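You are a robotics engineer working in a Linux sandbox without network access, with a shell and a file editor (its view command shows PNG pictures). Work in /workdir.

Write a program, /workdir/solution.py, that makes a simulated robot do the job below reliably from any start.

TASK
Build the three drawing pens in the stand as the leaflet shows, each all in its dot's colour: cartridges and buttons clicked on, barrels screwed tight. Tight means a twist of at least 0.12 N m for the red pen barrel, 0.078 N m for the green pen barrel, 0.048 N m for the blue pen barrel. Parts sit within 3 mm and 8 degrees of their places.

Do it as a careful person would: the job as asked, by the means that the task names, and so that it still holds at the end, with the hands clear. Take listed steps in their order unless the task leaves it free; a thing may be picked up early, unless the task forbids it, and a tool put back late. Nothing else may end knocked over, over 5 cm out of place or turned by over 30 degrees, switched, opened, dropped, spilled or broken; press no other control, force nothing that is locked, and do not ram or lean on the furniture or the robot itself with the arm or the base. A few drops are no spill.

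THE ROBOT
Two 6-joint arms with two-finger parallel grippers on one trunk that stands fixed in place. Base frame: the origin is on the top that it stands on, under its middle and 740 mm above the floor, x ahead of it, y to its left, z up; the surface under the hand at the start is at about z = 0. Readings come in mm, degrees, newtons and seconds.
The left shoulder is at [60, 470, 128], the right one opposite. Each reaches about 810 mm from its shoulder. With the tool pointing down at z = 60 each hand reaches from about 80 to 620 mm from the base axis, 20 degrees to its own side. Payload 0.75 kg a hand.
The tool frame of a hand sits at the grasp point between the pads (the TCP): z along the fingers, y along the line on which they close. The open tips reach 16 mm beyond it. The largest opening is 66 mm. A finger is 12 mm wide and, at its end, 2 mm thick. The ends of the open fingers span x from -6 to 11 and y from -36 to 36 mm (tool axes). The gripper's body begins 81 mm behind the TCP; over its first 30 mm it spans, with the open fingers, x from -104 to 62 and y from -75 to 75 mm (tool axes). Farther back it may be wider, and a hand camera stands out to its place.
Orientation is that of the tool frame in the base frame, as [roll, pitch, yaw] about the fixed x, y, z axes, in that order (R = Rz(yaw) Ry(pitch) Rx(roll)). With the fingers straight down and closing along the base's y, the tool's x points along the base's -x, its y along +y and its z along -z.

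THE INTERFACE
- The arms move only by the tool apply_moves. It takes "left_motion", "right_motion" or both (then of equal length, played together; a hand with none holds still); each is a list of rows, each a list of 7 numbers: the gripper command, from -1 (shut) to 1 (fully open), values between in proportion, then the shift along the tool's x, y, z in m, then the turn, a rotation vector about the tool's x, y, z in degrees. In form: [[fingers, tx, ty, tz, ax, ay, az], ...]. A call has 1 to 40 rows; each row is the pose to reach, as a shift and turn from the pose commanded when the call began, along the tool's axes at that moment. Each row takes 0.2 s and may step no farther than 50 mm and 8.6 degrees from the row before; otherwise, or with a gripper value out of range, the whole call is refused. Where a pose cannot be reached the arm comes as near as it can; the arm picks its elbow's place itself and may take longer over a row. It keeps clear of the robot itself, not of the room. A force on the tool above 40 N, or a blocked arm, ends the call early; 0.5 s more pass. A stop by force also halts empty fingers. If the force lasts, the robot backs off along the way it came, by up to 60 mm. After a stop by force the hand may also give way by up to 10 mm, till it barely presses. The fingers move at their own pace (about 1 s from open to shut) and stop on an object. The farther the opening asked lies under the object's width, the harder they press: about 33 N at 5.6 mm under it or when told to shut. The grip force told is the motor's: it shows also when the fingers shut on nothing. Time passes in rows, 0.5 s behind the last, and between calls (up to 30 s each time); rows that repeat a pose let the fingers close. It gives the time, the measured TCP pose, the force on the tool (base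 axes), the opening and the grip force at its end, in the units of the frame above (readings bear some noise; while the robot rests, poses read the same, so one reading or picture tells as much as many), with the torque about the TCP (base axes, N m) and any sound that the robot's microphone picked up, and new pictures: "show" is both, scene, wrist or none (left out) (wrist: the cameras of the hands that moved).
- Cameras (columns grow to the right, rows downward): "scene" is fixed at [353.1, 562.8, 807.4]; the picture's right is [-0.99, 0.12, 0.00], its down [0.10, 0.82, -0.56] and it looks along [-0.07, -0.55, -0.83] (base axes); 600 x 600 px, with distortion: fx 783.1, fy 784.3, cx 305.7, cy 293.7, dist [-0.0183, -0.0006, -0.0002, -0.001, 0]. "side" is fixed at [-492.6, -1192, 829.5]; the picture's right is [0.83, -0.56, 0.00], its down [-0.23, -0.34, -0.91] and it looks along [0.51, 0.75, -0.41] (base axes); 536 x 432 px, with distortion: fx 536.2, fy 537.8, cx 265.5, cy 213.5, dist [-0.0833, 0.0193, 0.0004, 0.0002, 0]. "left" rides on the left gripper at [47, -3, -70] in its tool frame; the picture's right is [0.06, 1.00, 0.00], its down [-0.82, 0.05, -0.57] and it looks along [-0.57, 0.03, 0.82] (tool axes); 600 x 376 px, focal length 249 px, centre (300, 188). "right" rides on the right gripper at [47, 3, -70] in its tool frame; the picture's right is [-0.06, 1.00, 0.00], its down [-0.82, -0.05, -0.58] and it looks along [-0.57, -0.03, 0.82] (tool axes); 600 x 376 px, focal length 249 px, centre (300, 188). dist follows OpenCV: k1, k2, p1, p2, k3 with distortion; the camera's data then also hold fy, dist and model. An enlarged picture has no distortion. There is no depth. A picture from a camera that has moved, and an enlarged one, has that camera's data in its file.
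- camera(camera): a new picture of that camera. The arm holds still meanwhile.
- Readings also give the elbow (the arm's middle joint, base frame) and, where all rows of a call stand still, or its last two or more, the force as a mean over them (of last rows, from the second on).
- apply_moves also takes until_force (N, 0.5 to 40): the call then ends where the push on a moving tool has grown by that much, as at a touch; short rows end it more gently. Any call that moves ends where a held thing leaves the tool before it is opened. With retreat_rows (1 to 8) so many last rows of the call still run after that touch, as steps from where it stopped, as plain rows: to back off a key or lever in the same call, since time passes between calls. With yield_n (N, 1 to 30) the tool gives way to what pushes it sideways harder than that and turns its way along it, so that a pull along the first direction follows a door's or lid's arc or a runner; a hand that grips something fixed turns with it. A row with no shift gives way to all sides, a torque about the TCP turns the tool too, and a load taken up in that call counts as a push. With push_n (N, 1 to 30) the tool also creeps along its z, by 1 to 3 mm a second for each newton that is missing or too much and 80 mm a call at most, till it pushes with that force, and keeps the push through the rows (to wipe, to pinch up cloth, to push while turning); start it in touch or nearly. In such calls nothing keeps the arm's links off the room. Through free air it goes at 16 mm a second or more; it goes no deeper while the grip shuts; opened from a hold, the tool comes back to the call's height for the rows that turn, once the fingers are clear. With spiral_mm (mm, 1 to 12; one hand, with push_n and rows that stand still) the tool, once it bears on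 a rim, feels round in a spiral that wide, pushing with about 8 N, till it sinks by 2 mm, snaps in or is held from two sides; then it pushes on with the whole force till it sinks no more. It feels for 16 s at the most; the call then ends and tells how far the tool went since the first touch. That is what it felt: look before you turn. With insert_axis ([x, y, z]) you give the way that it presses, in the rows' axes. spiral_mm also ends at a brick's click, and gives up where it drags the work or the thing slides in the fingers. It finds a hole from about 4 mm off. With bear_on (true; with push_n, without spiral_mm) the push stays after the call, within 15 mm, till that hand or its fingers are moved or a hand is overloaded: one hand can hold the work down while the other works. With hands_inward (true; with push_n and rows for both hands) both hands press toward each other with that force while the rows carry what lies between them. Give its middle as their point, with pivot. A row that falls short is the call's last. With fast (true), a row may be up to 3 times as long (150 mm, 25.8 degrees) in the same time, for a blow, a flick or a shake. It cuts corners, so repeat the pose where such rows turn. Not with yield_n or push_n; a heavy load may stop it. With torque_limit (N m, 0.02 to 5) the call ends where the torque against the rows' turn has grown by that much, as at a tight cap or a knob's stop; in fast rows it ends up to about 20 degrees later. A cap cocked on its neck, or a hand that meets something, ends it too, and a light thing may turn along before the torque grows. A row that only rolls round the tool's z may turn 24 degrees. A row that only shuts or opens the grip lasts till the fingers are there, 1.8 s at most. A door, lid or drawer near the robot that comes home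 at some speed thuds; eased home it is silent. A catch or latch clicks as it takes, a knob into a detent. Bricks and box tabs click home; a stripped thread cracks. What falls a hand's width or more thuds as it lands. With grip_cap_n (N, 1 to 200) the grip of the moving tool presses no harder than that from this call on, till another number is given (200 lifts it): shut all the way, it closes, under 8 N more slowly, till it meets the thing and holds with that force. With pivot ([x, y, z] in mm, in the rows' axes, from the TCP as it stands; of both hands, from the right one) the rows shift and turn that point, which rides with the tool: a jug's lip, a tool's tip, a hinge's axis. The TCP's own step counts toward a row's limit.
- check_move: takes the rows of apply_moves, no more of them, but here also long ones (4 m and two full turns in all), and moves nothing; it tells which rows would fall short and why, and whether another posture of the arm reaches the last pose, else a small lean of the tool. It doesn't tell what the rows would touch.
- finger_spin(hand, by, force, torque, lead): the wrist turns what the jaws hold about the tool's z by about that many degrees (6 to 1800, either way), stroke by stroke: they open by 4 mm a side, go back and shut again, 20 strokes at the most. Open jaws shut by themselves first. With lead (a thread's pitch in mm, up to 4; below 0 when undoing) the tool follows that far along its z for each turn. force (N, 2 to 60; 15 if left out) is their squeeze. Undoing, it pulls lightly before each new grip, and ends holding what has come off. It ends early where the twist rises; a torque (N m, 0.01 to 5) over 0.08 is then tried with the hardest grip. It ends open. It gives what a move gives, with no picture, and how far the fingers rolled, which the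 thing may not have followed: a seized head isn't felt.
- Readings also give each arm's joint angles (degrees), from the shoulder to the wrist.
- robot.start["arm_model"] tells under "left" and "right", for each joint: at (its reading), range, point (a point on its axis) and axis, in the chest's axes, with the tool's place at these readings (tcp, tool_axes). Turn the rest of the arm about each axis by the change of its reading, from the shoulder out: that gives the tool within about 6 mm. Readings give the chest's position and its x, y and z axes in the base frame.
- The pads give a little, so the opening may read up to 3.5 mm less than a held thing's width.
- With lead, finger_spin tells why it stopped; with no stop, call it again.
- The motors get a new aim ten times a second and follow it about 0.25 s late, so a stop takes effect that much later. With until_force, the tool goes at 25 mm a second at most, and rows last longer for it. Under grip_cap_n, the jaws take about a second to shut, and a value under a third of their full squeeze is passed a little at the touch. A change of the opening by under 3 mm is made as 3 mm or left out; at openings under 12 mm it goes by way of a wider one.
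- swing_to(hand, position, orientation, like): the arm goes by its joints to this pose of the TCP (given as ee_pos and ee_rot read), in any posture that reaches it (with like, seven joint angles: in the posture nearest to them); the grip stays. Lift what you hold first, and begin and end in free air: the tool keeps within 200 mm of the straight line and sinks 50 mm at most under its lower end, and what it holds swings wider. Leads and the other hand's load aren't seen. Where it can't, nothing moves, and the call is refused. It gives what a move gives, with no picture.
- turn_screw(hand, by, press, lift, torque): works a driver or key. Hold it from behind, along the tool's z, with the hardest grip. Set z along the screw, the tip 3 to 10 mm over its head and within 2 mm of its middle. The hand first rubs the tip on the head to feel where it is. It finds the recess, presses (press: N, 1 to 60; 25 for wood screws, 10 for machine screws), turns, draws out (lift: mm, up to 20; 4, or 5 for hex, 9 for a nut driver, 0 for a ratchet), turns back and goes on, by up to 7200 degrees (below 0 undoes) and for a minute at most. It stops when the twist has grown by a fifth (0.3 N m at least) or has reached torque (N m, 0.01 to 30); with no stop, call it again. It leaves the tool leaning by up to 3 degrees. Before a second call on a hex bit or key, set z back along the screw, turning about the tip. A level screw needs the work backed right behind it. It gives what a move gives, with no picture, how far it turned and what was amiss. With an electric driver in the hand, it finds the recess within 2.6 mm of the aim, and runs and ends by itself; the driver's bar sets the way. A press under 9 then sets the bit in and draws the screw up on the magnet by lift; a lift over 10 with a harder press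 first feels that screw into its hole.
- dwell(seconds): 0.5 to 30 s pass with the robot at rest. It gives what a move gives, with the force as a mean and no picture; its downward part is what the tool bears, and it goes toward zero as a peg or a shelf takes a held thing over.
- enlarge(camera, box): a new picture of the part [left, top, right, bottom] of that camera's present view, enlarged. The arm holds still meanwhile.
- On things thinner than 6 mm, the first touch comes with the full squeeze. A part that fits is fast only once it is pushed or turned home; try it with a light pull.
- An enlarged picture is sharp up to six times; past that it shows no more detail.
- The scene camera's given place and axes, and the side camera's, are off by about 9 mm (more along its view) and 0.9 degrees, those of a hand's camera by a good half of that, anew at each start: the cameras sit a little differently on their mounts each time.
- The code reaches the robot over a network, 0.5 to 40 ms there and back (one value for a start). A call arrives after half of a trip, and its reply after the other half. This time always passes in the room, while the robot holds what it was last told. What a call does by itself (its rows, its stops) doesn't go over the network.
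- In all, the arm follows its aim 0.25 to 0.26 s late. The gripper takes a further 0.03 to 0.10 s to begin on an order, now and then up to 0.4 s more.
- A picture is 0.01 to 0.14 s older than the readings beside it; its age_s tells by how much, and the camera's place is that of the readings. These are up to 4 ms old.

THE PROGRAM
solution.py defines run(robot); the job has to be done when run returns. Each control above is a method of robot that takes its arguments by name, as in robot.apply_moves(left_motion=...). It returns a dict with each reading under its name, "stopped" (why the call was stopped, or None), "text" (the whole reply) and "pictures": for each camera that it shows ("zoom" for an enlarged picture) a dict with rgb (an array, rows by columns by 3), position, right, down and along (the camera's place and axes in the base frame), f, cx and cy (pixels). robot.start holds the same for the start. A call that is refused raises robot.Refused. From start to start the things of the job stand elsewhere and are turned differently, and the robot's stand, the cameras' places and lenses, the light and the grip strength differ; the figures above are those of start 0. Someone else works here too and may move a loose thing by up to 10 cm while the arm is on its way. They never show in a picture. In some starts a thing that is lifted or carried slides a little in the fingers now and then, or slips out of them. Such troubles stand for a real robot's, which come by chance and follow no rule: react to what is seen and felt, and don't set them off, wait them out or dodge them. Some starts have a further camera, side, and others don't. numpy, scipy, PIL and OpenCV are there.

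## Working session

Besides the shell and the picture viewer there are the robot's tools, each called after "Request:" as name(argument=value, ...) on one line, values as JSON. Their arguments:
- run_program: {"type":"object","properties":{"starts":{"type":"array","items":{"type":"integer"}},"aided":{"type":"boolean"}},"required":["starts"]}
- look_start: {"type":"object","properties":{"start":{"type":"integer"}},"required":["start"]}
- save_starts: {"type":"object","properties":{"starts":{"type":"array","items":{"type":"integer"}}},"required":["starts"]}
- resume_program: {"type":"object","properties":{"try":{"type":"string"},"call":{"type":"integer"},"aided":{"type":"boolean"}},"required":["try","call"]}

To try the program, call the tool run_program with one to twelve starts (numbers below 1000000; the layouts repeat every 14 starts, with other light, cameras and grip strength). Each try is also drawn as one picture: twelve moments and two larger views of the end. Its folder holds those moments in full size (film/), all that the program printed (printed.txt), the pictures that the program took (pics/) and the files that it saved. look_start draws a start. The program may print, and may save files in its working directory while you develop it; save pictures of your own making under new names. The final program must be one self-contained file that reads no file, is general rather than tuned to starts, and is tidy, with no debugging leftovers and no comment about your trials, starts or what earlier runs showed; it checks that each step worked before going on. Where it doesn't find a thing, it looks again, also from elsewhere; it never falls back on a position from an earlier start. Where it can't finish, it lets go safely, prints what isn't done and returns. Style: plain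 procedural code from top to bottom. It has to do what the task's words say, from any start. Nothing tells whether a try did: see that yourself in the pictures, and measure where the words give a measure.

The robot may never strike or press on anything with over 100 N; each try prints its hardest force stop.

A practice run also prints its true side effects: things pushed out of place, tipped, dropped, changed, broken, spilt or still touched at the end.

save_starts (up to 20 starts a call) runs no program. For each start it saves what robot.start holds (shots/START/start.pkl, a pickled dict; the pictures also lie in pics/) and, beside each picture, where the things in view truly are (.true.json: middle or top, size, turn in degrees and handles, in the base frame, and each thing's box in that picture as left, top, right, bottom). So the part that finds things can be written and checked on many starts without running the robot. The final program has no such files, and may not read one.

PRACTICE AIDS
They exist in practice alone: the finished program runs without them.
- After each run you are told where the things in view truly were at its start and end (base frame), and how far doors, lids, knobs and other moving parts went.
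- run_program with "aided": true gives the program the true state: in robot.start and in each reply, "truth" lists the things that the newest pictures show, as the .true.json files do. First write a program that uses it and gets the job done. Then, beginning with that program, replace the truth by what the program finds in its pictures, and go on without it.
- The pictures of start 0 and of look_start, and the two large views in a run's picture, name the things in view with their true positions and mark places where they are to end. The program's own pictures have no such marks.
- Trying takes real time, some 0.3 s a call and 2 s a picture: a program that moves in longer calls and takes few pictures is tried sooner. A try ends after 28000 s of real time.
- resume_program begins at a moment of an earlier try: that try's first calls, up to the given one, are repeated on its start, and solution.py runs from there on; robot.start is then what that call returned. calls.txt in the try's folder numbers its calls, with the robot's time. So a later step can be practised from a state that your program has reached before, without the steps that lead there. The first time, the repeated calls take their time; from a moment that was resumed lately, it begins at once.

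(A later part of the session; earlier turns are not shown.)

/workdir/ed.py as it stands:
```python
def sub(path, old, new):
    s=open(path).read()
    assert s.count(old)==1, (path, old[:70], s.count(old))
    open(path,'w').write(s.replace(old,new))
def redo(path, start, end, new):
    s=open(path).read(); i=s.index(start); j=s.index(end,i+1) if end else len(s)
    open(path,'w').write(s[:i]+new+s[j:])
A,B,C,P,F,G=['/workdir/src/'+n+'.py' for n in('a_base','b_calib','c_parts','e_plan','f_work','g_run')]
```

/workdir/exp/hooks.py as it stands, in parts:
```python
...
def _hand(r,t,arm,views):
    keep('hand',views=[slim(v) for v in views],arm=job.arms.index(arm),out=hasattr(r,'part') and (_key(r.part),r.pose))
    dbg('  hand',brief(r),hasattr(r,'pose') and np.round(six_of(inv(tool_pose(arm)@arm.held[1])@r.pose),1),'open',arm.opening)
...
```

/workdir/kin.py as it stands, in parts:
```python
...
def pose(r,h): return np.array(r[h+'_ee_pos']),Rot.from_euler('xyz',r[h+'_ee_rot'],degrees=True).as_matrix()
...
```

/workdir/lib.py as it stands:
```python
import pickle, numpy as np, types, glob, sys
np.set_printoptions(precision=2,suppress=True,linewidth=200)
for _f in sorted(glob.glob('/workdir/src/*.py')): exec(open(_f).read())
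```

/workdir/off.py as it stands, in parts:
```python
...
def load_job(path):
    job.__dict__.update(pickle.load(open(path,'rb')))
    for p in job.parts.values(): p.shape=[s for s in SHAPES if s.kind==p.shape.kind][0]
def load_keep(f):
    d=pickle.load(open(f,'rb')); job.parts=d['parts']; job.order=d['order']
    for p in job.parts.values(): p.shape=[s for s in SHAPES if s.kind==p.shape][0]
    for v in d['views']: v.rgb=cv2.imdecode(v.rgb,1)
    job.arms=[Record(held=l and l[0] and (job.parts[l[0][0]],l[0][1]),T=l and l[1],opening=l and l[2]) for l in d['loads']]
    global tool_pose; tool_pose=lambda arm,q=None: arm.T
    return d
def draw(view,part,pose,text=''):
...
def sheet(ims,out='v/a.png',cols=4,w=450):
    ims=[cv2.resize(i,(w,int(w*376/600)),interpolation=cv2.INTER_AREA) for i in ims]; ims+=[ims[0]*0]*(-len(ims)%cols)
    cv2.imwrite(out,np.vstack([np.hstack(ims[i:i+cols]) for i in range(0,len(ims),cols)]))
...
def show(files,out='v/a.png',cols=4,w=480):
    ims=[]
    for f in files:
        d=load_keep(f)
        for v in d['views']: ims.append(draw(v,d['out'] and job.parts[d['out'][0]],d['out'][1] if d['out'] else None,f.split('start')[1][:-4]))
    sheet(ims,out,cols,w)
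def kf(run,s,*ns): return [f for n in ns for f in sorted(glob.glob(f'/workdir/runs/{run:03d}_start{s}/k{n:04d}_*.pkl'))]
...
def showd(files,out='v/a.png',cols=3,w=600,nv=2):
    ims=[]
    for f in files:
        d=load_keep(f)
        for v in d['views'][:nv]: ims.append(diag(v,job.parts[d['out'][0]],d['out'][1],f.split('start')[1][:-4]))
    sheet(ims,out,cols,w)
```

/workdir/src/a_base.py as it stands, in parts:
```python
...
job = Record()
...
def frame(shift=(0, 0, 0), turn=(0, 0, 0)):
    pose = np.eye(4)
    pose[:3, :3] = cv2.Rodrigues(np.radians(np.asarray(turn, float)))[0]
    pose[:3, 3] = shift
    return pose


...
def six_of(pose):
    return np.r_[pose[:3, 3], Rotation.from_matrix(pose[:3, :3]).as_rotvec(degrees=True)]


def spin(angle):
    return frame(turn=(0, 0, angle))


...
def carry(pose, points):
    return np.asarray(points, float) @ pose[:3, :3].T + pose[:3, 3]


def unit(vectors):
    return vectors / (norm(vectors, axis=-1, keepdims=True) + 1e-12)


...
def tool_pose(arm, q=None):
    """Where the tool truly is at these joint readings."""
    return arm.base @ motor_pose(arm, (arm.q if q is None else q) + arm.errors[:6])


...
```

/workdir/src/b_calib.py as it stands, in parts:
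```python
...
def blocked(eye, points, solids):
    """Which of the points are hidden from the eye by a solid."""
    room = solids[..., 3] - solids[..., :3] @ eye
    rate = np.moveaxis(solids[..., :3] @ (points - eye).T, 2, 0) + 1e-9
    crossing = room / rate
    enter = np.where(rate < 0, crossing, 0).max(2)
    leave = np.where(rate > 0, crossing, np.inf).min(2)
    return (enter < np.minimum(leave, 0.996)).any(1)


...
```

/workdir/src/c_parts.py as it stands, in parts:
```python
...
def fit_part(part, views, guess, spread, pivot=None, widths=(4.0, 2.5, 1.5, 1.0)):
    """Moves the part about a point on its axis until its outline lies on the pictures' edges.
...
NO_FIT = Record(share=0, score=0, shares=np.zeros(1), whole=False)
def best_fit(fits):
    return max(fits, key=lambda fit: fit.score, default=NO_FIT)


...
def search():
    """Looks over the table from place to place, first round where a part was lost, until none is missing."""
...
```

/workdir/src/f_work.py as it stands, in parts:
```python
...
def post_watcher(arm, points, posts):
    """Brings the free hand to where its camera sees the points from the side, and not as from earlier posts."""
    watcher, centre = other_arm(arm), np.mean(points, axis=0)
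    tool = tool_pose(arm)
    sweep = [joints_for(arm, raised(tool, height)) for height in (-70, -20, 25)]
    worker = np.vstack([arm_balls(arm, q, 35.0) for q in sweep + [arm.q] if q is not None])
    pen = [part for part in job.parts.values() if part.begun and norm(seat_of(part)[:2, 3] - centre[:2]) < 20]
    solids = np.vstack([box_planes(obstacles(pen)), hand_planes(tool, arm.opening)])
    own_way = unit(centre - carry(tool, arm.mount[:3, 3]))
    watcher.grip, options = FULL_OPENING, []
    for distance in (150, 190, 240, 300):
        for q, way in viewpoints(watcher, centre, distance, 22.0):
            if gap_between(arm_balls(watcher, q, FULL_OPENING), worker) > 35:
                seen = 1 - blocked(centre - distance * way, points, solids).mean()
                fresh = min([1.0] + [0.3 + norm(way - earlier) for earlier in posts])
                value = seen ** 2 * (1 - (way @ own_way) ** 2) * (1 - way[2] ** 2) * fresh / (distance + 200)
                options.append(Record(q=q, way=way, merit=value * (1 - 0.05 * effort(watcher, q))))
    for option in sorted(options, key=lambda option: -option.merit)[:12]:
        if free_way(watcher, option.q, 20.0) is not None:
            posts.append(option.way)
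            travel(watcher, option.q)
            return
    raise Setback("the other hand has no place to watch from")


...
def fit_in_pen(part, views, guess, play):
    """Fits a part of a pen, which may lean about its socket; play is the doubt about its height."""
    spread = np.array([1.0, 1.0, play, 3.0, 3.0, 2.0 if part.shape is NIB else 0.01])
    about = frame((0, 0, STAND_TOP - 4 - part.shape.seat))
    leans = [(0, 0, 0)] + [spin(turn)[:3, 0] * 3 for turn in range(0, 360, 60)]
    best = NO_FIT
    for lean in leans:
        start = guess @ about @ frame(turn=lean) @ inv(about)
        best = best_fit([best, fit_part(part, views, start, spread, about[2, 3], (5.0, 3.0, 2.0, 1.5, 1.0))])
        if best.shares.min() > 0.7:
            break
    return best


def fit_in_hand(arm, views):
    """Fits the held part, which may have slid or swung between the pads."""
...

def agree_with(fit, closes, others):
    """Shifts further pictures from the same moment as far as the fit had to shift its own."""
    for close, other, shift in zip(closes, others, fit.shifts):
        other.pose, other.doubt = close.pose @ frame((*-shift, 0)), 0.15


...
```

```bash
cd /workdir && cat > t34.py <<'E'
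exec(open('/workdir/off.py').read())
for s in (15,16,17,18,19,20,21,23,24,25,26,27):
  out=[]
  fs=sorted(glob.glob(f'runs/032_start{s}/state_*.pkl'))
  for f in (fs[0],fs[len(fs)//2],fs[-2]):
    load_job(f); out.append([np.round(a.mount[:3,3],1) for a in job.arms])
  print(s,*out)
show(kf(32,21,766,789)+kf(32,23,860))
E
python3 t34.py; for d in runs/032_start*; do echo $d $(grep -c "sh \[0.5 " $d/log.txt); done
```

```text
15 [array([ 44.4,  -3.7, -67.3]), array([ 42.4,   6.2, -65.9])] [array([ 44.4,  -3.6, -67.4]), array([ 42.4,   6.1, -66. ])] [array([ 44.4,  -3.7, -67.4]), array([ 42.3,   6. , -65.8])]
16 [array([ 49.2,   1.8, -73.6]), array([ 47.2,   9.4, -67.4])] [array([ 49.3,   1.9, -73.6]), array([ 47.1,   9.3, -67.4])] [array([ 49.1,   1.9, -73.5]), array([ 47.2,   9.4, -67.4])]
17 [array([ 53.1,   2.5, -71.2]), array([ 45.4,   6.8, -67.9])] [array([ 53.1,   2.5, -71.1]), array([ 45.5,   6.7, -68. ])] [array([ 53.2,   2.4, -71.3]), array([ 45.5,   6.9, -67.9])]
18 [array([ 44.9,  -0.5, -66.1]), array([ 48.5,   5.7, -71.8])] [array([ 44.8,  -0.5, -66. ]), array([ 48.3,   5.7, -71.7])] [array([ 44.9,  -0.5, -66.1]), array([ 48.5,   5.7, -71.8])]
19 [array([ 42.7,  -2.5, -65.7]), array([ 46.7,   3.1, -67.9])] [array([ 42.7,  -2.5, -65.7]), array([ 46.7,   3.1, -68. ])] [array([ 42.7,  -2.5, -65.9]), array([ 46.7,   3.1, -67.9])]
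20 [array([ 51.4,  -2.6, -80.4]), array([ 54.1,   9.9, -75.4])] [array([ 51.5,  -2.4, -80.4]), array([ 54. ,   9.8, -75.3])] [array([ 51.5,  -2.6, -80.8]), array([ 54.1,   9.9, -75.3])]
21 [array([ 48.4,  -5.6, -81.1]), array([ 51.6,  -0.2, -71.7])] [array([ 48.4,  -5.5, -81.2]), array([ 51.6,  -0.2, -71.7])] [array([ 48.4,  -5.4, -81.5]), array([ 51.6,  -0.1, -71.6])]
23 [array([ 38.1,  -8.8, -64.2]), array([ 50.2,   3.4, -73.8])] [array([ 38.1,  -8.9, -64.3]), array([ 50.2,   3.4, -73.7])] [array([ 38.2,  -8.9, -64.6]), array([ 50.3,   3.5, -73.8])]
24 [array([ 46.6,  -6.2, -73.3]), array([ 46.9,  -0.3, -73.6])] [array([ 46.6,  -6.3, -73.4]), array([ 47. ,  -0.4, -73.7])] [array([ 46.7,  -6.3, -73.7]), array([ 47. ,  -0.3, -73.5])]
25 [array([ 39.7,  -2.7, -67.6]), array([ 52. ,   1.8, -77.7])] [array([ 39.8,  -2.8, -67.8]), array([ 51.9,   1.6, -77.7])] [array([ 39.8,  -2.9, -68. ]), array([ 52. ,   1.9, -77.8])]
26 [array([ 44.5,  -4.2, -71.3]), array([ 49.2,   2. , -76. ])] [array([ 44.5,  -4.2, -71.3]), array([ 49.1,   1.9, -75.9])] [array([ 44.6,  -4.3, -71.5]), array([ 49.2,   2. , -75.9])]
27 [array([ 44.5,  -3.9, -66.4]), array([ 47.7,  -0.2, -72. ])] [array([ 44.5,  -3.9, -66.4]), array([ 47.7,  -0.3, -72.1])] [array([ 44.5,  -3.8, -66.5]), array([ 47.7,  -0.2, -72.1])]
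runs/032_start15 0
runs/032_start16 2
runs/032_start17 1
runs/032_start18 0
runs/032_start19 0
runs/032_start20 2
runs/032_start21 49
runs/032_start23 36
runs/032_start24 0
runs/032_start25 0
runs/032_start26 0
runs/032_start27 0
```

View /workdir/v/a.png

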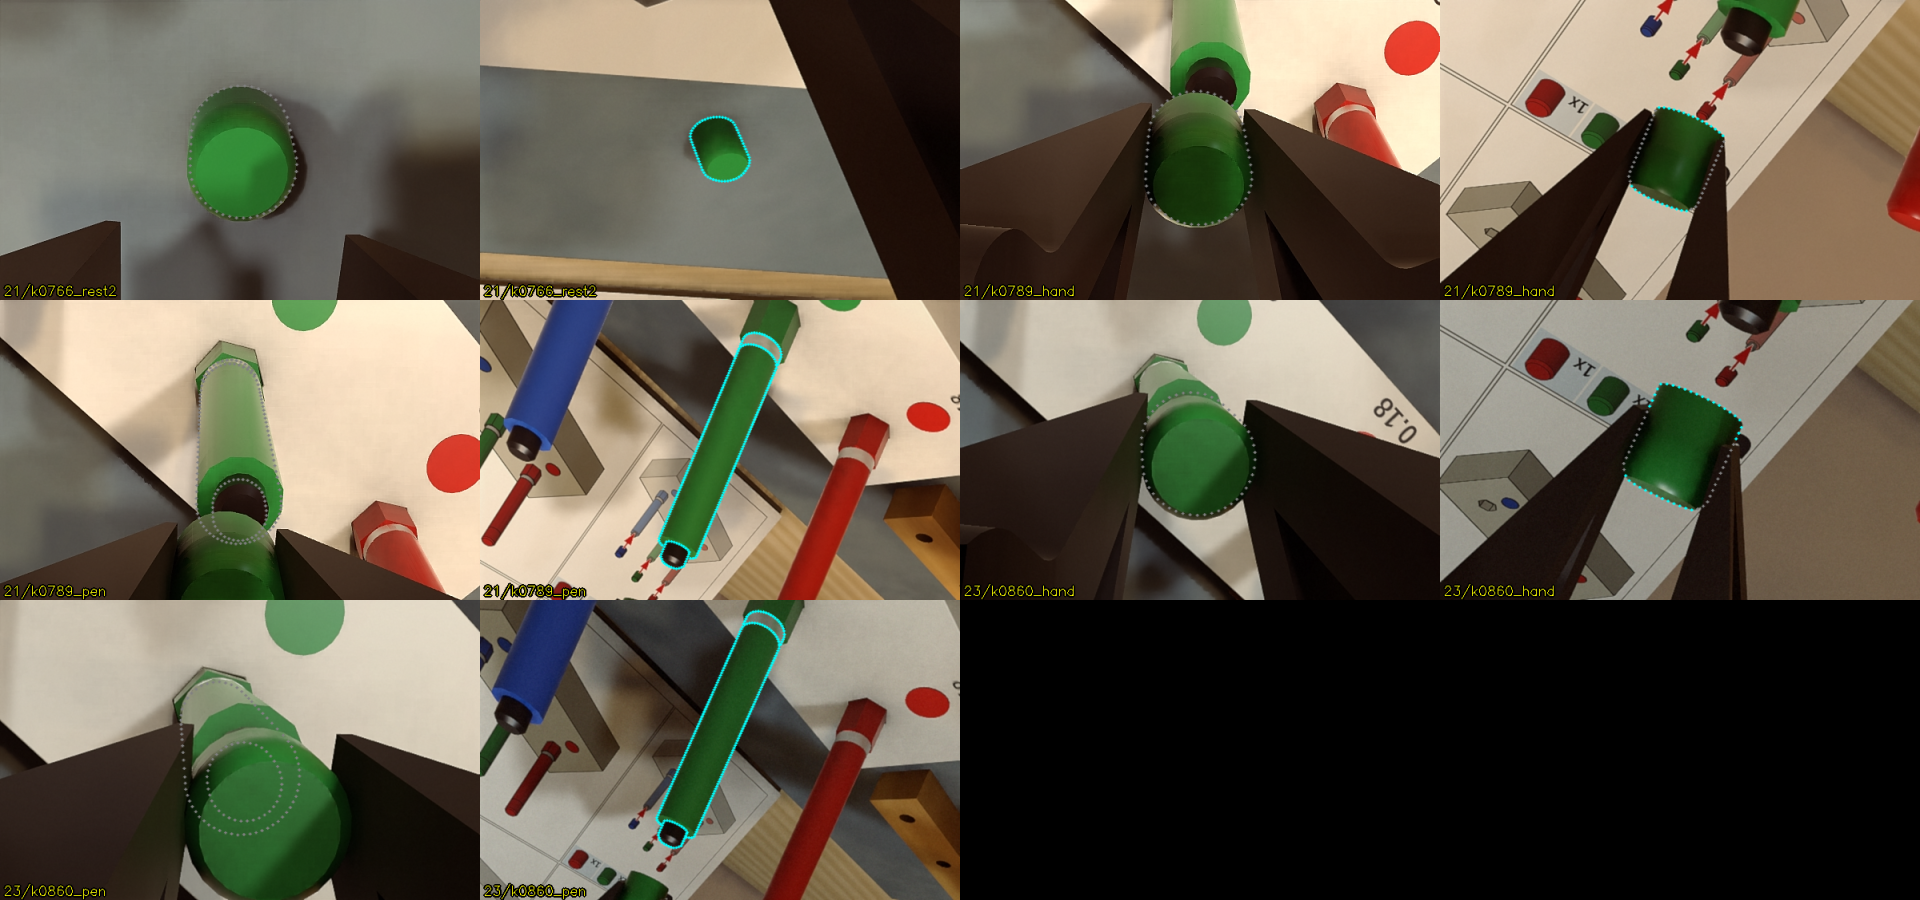

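```bash
cd /workdir && python3 - <<'E'
exec(open('/workdir/ed.py').read())
sub(B,'''    """Which of the points are hidden from the eye by a solid."""''','''    """Which of the points are hidden from the eye by a solid that is not right beside it."""''')
sub(B,'''    enter = np.where(rate < 0, crossing, 0).max(2)
''','''    enter = np.maximum(np.where(rate < 0, crossing, 0).max(2), 40 / norm(points - eye, axis=1)[:, None])
''')
E
cat > t35.py <<'E'
exec(open('/workdir/off.py').read())
job.stand=frame((345,40,0))
ims=[]
for f in kf(32,21,789)+kf(32,23,860,919):
    d=load_keep(f)
    if 'pen' in f:
        part=job.parts[d['part']]; fit=fit_in_pen(part,d['views'],d['guess'],d['play'])
    else:
        arm=job.arms[d['arm']]; part=arm.held[0]; fit=fit_in_hand(arm,d['views'])
    print(f,fit.shares,np.round(fit.pose[:3,3],1),np.round(fit.pose[:2,2]*57.3,1),fit.shifts.ravel())
    ims.append(draw(d['views'][0],part,fit.pose,f[-20:]))
sheet(ims,cols=3,w=500)
E
python3 t35.py; awk '/BEGIN green barrel/,/SETBACK/' runs/032_start18/log.txt | cut -c1-210 | head -12;  awk '/BEGIN blue cartridge/,/DONE/' runs/032_start26/log.txt | cut -c1-210 | head -30
```

```text
/workdir/runs/032_start21/k0789_hand.pkl [0.86 0.91] [  9.8  -1.9 156.1] [-0.5  0.4] [ 0.    0.   -0.01 -0.  ]
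/workdir/runs/032_start21/k0789_pen.pkl [0.86 0.95] [ 7.9 -0.3 61.1] [-0.   0.3] [-0.06 -0.02 -0.02  0.04]
/workdir/runs/032_start23/k0860_hand.pkl [0.86 0.9 ] [  9.    0.4 152.8] [0.4 0.5] [ 0.04  0.02 -0.04 -0.04]
/workdir/runs/032_start23/k0860_pen.pkl [0.61 0.92] [ 7.8 -0.2 61.1] [0.1 0.2] [ 0.02 -0.08 -0.02 -0.02]
/workdir/runs/032_start23/k0919_hand.pkl [0.91 0.93] [ 12.6   3.3 155.1] [-0.4  0.3] [-0.    0.02  0.01 -0.01]
/workdir/runs/032_start23/k0919_pen.pkl [0.82 0.96] [ 8.1 -0.2 60.5] [-0.3  0.5] [-0.08 -0.08  0.63  0.39]
[493 t937] BEGIN green barrel
[493 t937] plan green barrel right build merit -1.1 tilt 30 q [  62.   28.   75.  -11.   51. -150.] cpu 0.3
[497 t953]   rest green barrel o [  50.  -225.    16.5] mid [  49.8 -224.9   54.5] ax [-0.2  0.1] head 147 sc 190 sh [0.92 0.89] shift [ 0.   0.  -0.1 -0.1]
[508 t962] SETBACK in pick_up the fingers do not get round the green barrel
[602 t1129] BEGIN green barrel
[602 t1129] plan green barrel right build merit -1.1 tilt 30 q [  62.   28.   75.  -11.   51. -150.] cpu 0.2
[608 t1144]   rest green barrel o [  50.8 -224.8   16.8] mid [  50.6 -224.7   54.8] ax [-0.3  0.1] head 155 sc 197 sh [0.95 0.89] shift [0.  0.  0.6 0.2]
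[613 t1150] picked 13.1
[618 t1172]   post [-0.54 -0.8  -0.25] dist 191 cpu 0.6
[623 t1172]   pen green cartridge o [ 8.4  0.5 67.1] mid [ 8.2  0.1 95.1] ax [-0.4 -0.8] head -116 sc 132 sh [0.71 0.96] shift [ 0. -0. -0.  0.] [0.3, 0.3]
[623 t1172]   hand green barrel o [ 23.3  14.  128.9] mid [ 20.3  11.4 166.7] ax [-4.5 -4. ] head -138 sc 94 sh [0.36 0.94] shift [-0.  0.  0.  0.] cut [-5.1 -0.6 -0.8 -0.7  6.3  0.1] open 13.0
[630 t1176]   pen green cartridge o [ 8.6  0.7 67.2] mid [ 8.3  0.1 95.2] ax [-0.6 -1.2] head -118 sc 132 sh [0.66 0.96] shift [-0.  -0.1 -0.   0. ] [0.3, 0.3]
[302 t629] BEGIN blue cartridge
[302 t629] plan blue cartridge left build merit -0.6 tilt 15 q [ -55.   39.   56.   -9.   76. -136.] cpu 0.3
[306 t640]   rest blue cartridge o [ 49.9 225.2  15.9] mid [ 49.9 225.2  43.9] ax [-0.1  0. ] head 164 sc 94 sh [0.91 0.95] shift [ 0.  -0.  -0.   0.5]
[313 t648] picked 7.2
[317 t664]   post [-0.03  0.97 -0.25] dist 154 cpu 0.9
[322 t665]   pen blue nib unit o [  8.1 -59.9  39.3] mid [  8.1 -59.9  50.3] ax [-0.1 -0.2] head -112 sc 144 sh [0.93 0.86] shift [-0.   0.   0.1 -0. ] [0.3, 0.3]
[322 t665]   hand blue cartridge o [  8.  -57.9  89.7] mid [  8.3 -54.2 117.5] ax [0.6 7.5] head 85 sc 45 sh [0.44 0.8 ] shift [-0. -0.  0.  0.] cut [-5.5 -1.   0.5 -0.4  7.6  0. ] open 7.2
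[329 t668]   pen blue nib unit o [  8.1 -59.9  39.3] mid [  8.1 -59.9  50.3] ax [-0.1 -0.1] head -144 sc 120 sh [0.86 0.83] shift [-0.1  0.   0.1 -0. ] [0.3, 0.3]
[329 t668]   hand blue cartridge o [ 10.2 -44.6  90.1] mid [  9.5 -49.2 117.7] ax [-1.4 -9.5] head -98 sc 52 sh [0.57 0.88] shift [-0.  0.  0. -0.] cut [ 6.9  1.   0.9  0.1 -9.5  0. ] open 7.2
[336 t672]   pen blue nib unit o [  8.1 -60.   39.3] mid [  8.1 -60.   50.3] ax [0.1 0.1] head 48 sc 128 sh [0.91 0.85] shift [-0.  0.  0. -0.] [0.3, 0.3]
[336 t672]   hand blue cartridge o [  9.7 -51.8  89.3] mid [  9.9 -51.3 117.3] ax [0.4 0.9] head 68 sc 77 sh [0.78 0.94] shift [-0.  0.  0.  0.] cut [-0.3  0.1 -0.3  0.1  0.9  0. ] open 7.2
[339 t675]   peck rim n 3 [ 1.1 -1.3  6.7] [-0.3  0.2]
[361 t692]   peck rim n 22 [ 0.9 -1.7 14.8] [-0.9  0.5]
[364 t702]   post [ 0.84  0.48 -0.27] dist 185 cpu 0.9
[369 t703]   pen blue nib unit o [  7.9 -59.8  39.3] mid [  7.9 -59.8  50.3] ax [-0.  -0.3] head -91 sc 125 sh [0.92 0.79] shift [ 0.  0. -0. -0.] [0.3, 0.3]
[369 t703]   hand blue cartridge o [ 10.1 -52.1  91.6] mid [ 10.2 -51.7 119.5] ax [0.  0.8] head 87 sc 82 sh [0.79 0.92] shift [ 0.  0. -0. -0.] cut [-0.1 -0.6 -0.5  0.   0.5  0. ] open 7.2
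[375 t709]   peck rim n 6 [ 1.4 -1.8  6.9] [0.3 0.2]
[389 t720]   peck IN n 14 [ 0.7 -1.5  5.6] [ 0.2 -0.1]
   [392 t723 apply_moves]  ['heard: snap']
[392 t723]   press True n 3 [ 0.2  0.5 -0.4] [0.2 0.1]
[398 t727]   pen blue cartridge o [  8.1 -60.2  66.9] mid [  8.1 -60.   94.9] ax [0.  0.3] head 85 sc 131 sh [0.83 0.92] shift [ 0.1  0.  -0.1 -0. ] [0.3, 0.3]
[398 t727]   inspect -0.1
[398 t727] DONE blue cartridge
```

View /workdir/v/a.png

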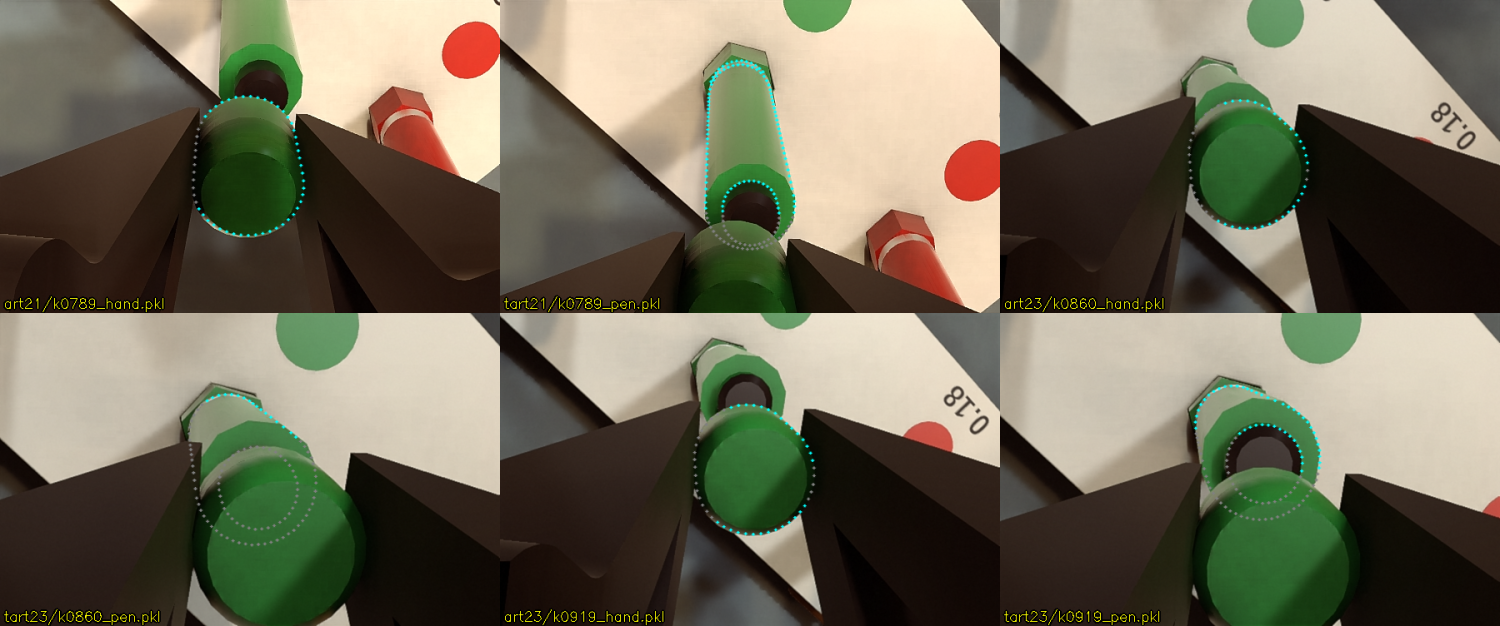

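```bash
cd /workdir && cat > t36.py <<'E'
exec(open('/workdir/off.py').read())
job.stand=frame((345,40,0))
showd([f for f in kf(32,26,322,329,336)+kf(32,18,623) if 'hand' in f],cols=4,w=480)
E
python3 t36.py; grep -h " hand " runs/032_start*/log.txt | python3 -c "
import sys,re
n=0
for l in sys.stdin:
    m=re.search(r'sh \[(.*?)\].*\[(.*?)\] open',l)
    if not m: print(l); continue
    sh=list(map(float,m[1].split())); d=list(map(float,m[2].split())); n+=1
    if abs(d[4])>3 or abs(d[0])>2.5 or abs(d[2])>3 or min(sh)<.5: print(l.split(' o ')[0],sh,d)
print(n)"
```

```text
[224 t583]   hand green nib unit [0.74, 0.89] [2.0, 0.1, 0.7, 0.1, -6.9, -0.1]
[316 t618]   hand blue cartridge [0.82, 0.81] [3.1, 0.3, 2.3, 0.1, -2.0, 0.0]
[244 t561]   hand blue nib unit [0.84, 0.86] [0.8, 0.3, -0.1, 0.2, -3.1, 0.1]
[323 t665]   hand green cartridge [0.86, 0.93] [-0.1, -0.0, 3.4, 0.1, -0.2, 0.0]
[508 t962] clear hand left

[509 t963] clear hand right

[623 t1172]   hand green barrel [0.36, 0.94] [-5.1, -0.6, -0.8, -0.7, 6.3, 0.1]
[630 t1176]   hand green barrel [0.31, 0.92] [1.3, 0.3, 0.1, 0.5, -4.2, 0.1]
[243 t554]   hand blue nib unit [0.79, 0.9] [0.5, 0.2, -0.6, -0.4, -3.2, 0.4]
[294 t592]   hand green cartridge [0.5, 0.88] [0.7, -0.7, 2.5, -0.3, -3.1, -0.0]
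[358 t645]   hand green cartridge [0.5, 0.94] [-1.7, 0.4, 1.6, 0.0, 3.1, -0.0]
[760 t1431]   hand green button [0.83, 0.52] [2.4, 0.5, -1.8, -0.0, -11.9, -0.0]
[774 t1438]   hand green button [0.67, 0.91] [-2.3, 0.6, 6.7, 0.1, 10.7, -0.0]
[782 t1450]   hand green button [0.56, 0.87] [1.2, -0.6, -4.2, 0.0, 0.1, -0.0]
[820 t1507]   hand blue button [0.89, 0.65] [2.8, 0.4, 1.7, 0.0, -1.1, 0.0]
[322 t665]   hand blue cartridge [0.44, 0.8] [-5.5, -1.0, 0.5, -0.4, 7.6, 0.0]
[329 t668]   hand blue cartridge [0.57, 0.88] [6.9, 1.0, 0.9, 0.1, -9.5, 0.0]
179
```

View /workdir/v/a.png

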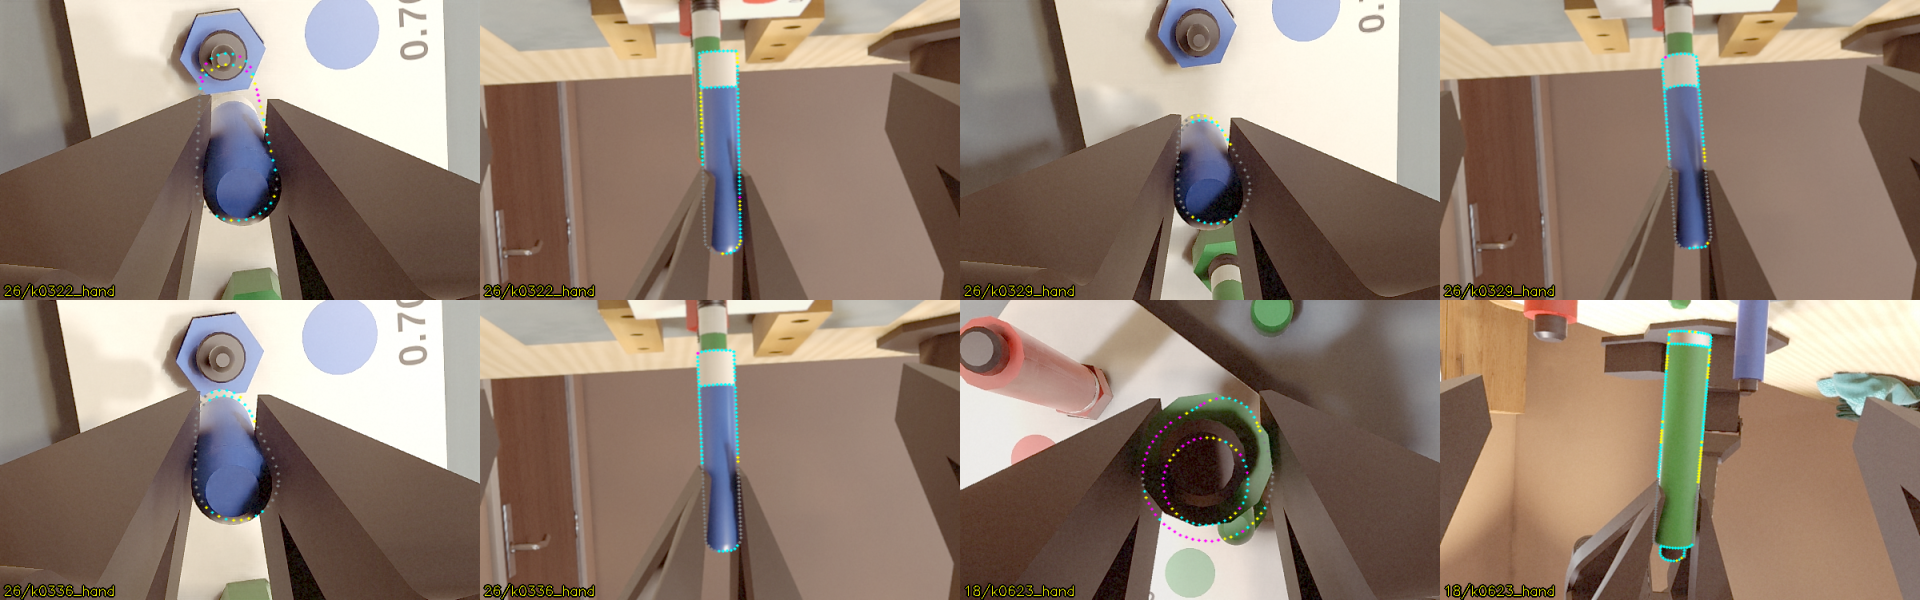

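```bash
cd /workdir && python3 - <<'E'
exec(open('/workdir/ed.py').read())
redo(F,'''    best = NO_FIT
    for slip, swing''','''def agree_with''','''    expected = tool_pose(arm) @ in_tool
    best = fit_part(part, views, expected, spread, height, (1.5, 1.0, 1.0))
    for slip, swing in itertools.product((0, -6, 6, -12, 12), (0, -12, 12)):
        moved = expected @ about @ frame((0, 0, slip), (0, swing, 0)) @ inv(about)
        best = best_fit([best] + [fit_part(part, views, moved @ spin(turn), spread, height)
                                  for turn in ((0, 15, 30, -15) if askew else (0,))])
        if best.share > 0.78 and best.shares.min() > 0.62:
            break
    return best


''')
sub(F,'''    own_way = unit(centre - carry(tool, arm.mount[:3, 3]))
''','''    own_way, swing_way = unit(centre - carry(tool, arm.mount[:3, 3])), unit(np.cross(tool[:3, 1], (0, 0, 1)))
''')
sub(F,'''                value = seen ** 2 * (1 - (way @ own_way) ** 2) * (1 - way[2] ** 2) * fresh / (distance + 200)
''','''                across = (1 - (way @ own_way) ** 2) * (1 - way[2] ** 2) * (1 - 0.5 * (way @ swing_way) ** 2)
                value = seen ** 2 * across * fresh / (distance + 200)
''')
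E
cat > t37.py <<'E'
exec(open('/workdir/off.py').read())
job.stand=frame((345,40,0)); n=0
for f in sorted(glob.glob('runs/032_start*/k*_hand.pkl')):
    d=load_keep(f); arm=job.arms[d['arm']]; part=arm.held[0]; fit=fit_in_hand(arm,d['views']); n+=1
    new=six_of(inv(arm.T@arm.held[1])@fit.pose); dif=six_of(inv(d['out'][1])@fit.pose)
    if abs(new[4])>3 or abs(new[0])>2.5 or abs(new[2])>3 or fit.shares.min()<.6 or norm(dif[:3])>1: print(f[9:],part.name,fit.shares,np.round(new,1),'vs old',np.round(dif[:3],1))
print(n)
E
time python3 t37.py
```

```text
start15/k0224_hand.pkl green nib unit [0.76 0.89] [ 2.   0.1  0.7  0.1 -6.8 -0.1] vs old [-0. -0.  0.]
start17/k0316_hand.pkl blue cartridge [0.82 0.81] [ 3.1  0.3  2.3  0.1 -2.   0. ] vs old [-0.  0.  0.]
start18/k0244_hand.pkl blue nib unit [0.86 0.86] [ 0.8  0.3 -0.1  0.2 -3.1  0.2] vs old [ 0.  0. -0.]
start18/k0323_hand.pkl green cartridge [0.86 0.93] [-0.1 -0.   3.4  0.1 -0.2  0. ] vs old [0. 0. 0.]
start18/k0623_hand.pkl green barrel [0.36 0.94] [-5.1 -0.6 -0.8 -0.7  6.3  0.1] vs old [ 0.  0. -0.]
start18/k0630_hand.pkl green barrel [0.31 0.92] [ 1.3  0.3  0.1  0.5 -4.2  0.1] vs old [0. 0. 0.]
start21/k0243_hand.pkl blue nib unit [0.79 0.9 ] [ 0.5  0.2 -0.6 -0.4 -3.2  0.4] vs old [ 0. -0.  0.]
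start21/k0284_hand.pkl red cartridge [0.86 0.96] [ 0.8 -0.2 -0.  -0.4 -0.7  0. ] vs old [ 0.9 -0.5  0.2]
start21/k0395_hand.pkl red barrel [0.95 0.9 ] [ 0.7 -0.1 -0.3  0.   0.3  0. ] vs old [-0.5  0.1 -1. ]
start21/k0518_hand.pkl green barrel [0.81 0.91] [-2.  -0.1  0.8 -0.2  1.4 -0. ] vs old [-1.2 -0.3 -0.7]
start21/k0988_hand.pkl blue button [0.87 0.93] [-0.9  0.5 -1.7  0.1 -0.7  0. ] vs old [ 0.3  0.1 -1.2]
start23/k0112_hand.pkl red nib unit [0.85 0.78] [0.6 0.1 0.6 0.2 0.6 0.4] vs old [-1.1  0.   0. ]
start23/k0294_hand.pkl green cartridge [0.71 0.88] [-0.7 -0.1  2.3  0.1 -1.6  0. ] vs old [-1.5  0.6 -0.1]
start23/k0318_hand.pkl green cartridge [0.85 0.83] [-1.4  0.7 -0.4  0.2  2.  -0. ] vs old [-1.8  0.7 -0. ]
start23/k0340_hand.pkl green cartridge [0.91 0.75] [-1.9  0.5 -0.   0.5  2.4 -0. ] vs old [-1.2  0.5 -0. ]
start23/k0358_hand.pkl green cartridge [0.78 0.94] [-1.7  0.3  1.6  0.1  3.2 -0. ] vs old [-0.  -0.1  0. ]
start23/k0994_hand.pkl green button [0.91 0.91] [ 0.2  1.  -0.3 -0.   0.2 -0. ] vs old [-0.   1.  -0.2]
start23/k1007_hand.pkl green button [0.91 0.88] [ 0.3  1.   0.  -0.   0.2 -0. ] vs old [-0.   1.2 -0.2]
start23/k1067_hand.pkl blue button [0.56 0.91] [-1.2  0.4  0.7  0.1 -0.3 -0. ] vs old [0. 0. 0.]
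start25/k0760_hand.pkl green button [0.83 0.52] [  2.4   0.5  -1.8  -0.  -11.9  -0. ] vs old [ 0. -0.  0.]
start25/k0774_hand.pkl green button [0.67 0.91] [-2.3  0.6  6.7  0.1 10.7 -0. ] vs old [-0.  0.  0.]
start25/k0782_hand.pkl green button [0.56 0.87] [ 1.2 -0.6 -4.2  0.   0.1 -0. ] vs old [0. 0. 0.]
start25/k0820_hand.pkl blue button [0.89 0.65] [ 2.8  0.4  1.7  0.  -1.1  0. ] vs old [ 0. -0.  0.]
start26/k0322_hand.pkl blue cartridge [0.7  0.82] [ 0.6  0.1  0.1 -0.   0.1  0. ] vs old [6.1 1.1 0.5]
start26/k0329_hand.pkl blue cartridge [0.61 0.88] [ 6.9  1.   0.9  0.2 -9.6  0. ] vs old [0. 0. 0.]
179
real	0m20.901s
user	0m20.763s
sys	0m0.260s
```

```bash
cd /workdir && cat > t36.py <<'E'
exec(open('/workdir/off.py').read())
job.stand=frame((345,40,0))
showd([f for f in kf(32,25,760,774,782,820) if 'hand' in f],cols=4,w=480)
E
python3 t36.py; awk '/BEGIN green button/,/DONE/' runs/032_start25/log.txt | cut -c1-210 | head -30; sed -n '497,510p' runs/032_start18/calls.txt | cut -c1-250
```

```text
[733 t1382] BEGIN green button
[733 t1382] plan green button left build merit -0.7 tilt 15 q [-61.  30.  64.  13.  82. 107.] cpu 0.6
[739 t1402]   rest green button o [ -67.8 -135.    12.3] mid [ -67.9 -135.    19.8] ax [-0.4  0. ] head 179 sc 113 sh [0.89 0.95] shift [-0.   0.   0.4 -0. ]
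[749 t1412] picked 13.2
[755 t1430]   post [-0.69  0.66 -0.28] dist 236 cpu 0.4
[760 t1431]   pen green barrel o [ 8.4  0.  61.8] mid [ 8.2  0.1 99.8] ax [-0.3  0.2] head 149 sc 183 sh [0.86 0.79] shift [ 0.2  0.2 -3.4 -0.8] [0.3, 1.0]
[760 t1431]   hand green button o [-10.4  -1.  153.5] mid [ -8.9  -0.7 160.9] ax [11.6  2.1] head 10 sc 25 sh [0.83 0.52] shift [ 0.  0. -0. -0.] cut [  2.4   0.5  -1.8  -0.  -11.9  -0. ] open 13.2
[767 t1434]   pen green barrel o [ 8.8  1.3 63.1] mid [  7.8   2.1 101.1] ax [-1.4  1.3] head 138 sc 117 sh [0.33 0.85] shift [ 0.1  0.1 -2.9  0.2] [0.3, 1.0]
[774 t1438]   pen green barrel o [ 8.5  0.2 61.8] mid [ 8.2  0.3 99.8] ax [-0.3  0.1] head 157 sc 178 sh [0.85 0.81] shift [ 0.1  0.2 -3.4 -0.8] [0.3, 1.0]
[774 t1438]   hand green button o [ -6.5   1.1 162. ] mid [ -7.8   0.8 169.4] ax [-10.2  -2.2] head -168 sc 32 sh [0.67 0.91] shift [ 0. -0.  0.  0.] cut [-2.3  0.6  6.7  0.1 10.7 -0. ] open 13.2
[777 t1449]   post [-0.19  0.94 -0.28] dist 242 cpu 0.5
[782 t1450]   pen green barrel o [ 8.2  0.2 61.3] mid [ 8.   0.1 99.3] ax [-0.3 -0.2] head -147 sc 122 sh [0.89 0.71] shift [-0.  -0.   1.  -0.3] [0.3, 1.0]
[782 t1450]   hand green button o [ -9.6  -0.4 152. ] mid [ -9.6  -0.4 159.5] ax [ 0.1 -0. ] head -33 sc 21 sh [0.56 0.87] shift [-0. -0.  0.  0.] cut [ 1.2 -0.6 -4.2  0.   0.1 -0. ] open 13.2
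[786 t1454]   peck IN n 4 [-0.2  0.6  1.4] [ 0.6 -1.1]
   [787 t1456 apply_moves]  ['heard: snap']
[787 t1456]   press True n 1 [ 0.5 -0.2  0.2] [ 0.  -0.4]
[793 t1460]   pen green button o [  7.6   0.2 132.8] mid [  7.6   0.2 140.3] ax [-0.1 -0.4] head -102 sc 72 sh [0.95 0.75] shift [ 0.  -0.1  0.9  0.5] [0.3, 1.0]
[793 t1460]   inspect -0.2
[793 t1460] DONE green button
497 953.0 s enlarge
498 954.1 s apply_moves
499 954.8 s apply_moves
500 955.6 s apply_moves
501 957.3 s apply_moves
502 958.0 s apply_moves
503 958.7 s apply_moves
504 959.5 s apply_moves
505 960.2 s apply_moves
506 960.9 s apply_moves
507 961.6 s apply_moves
508 962.3 s apply_moves
509 963.0 s apply_moves
510 963.8 s apply_moves
```

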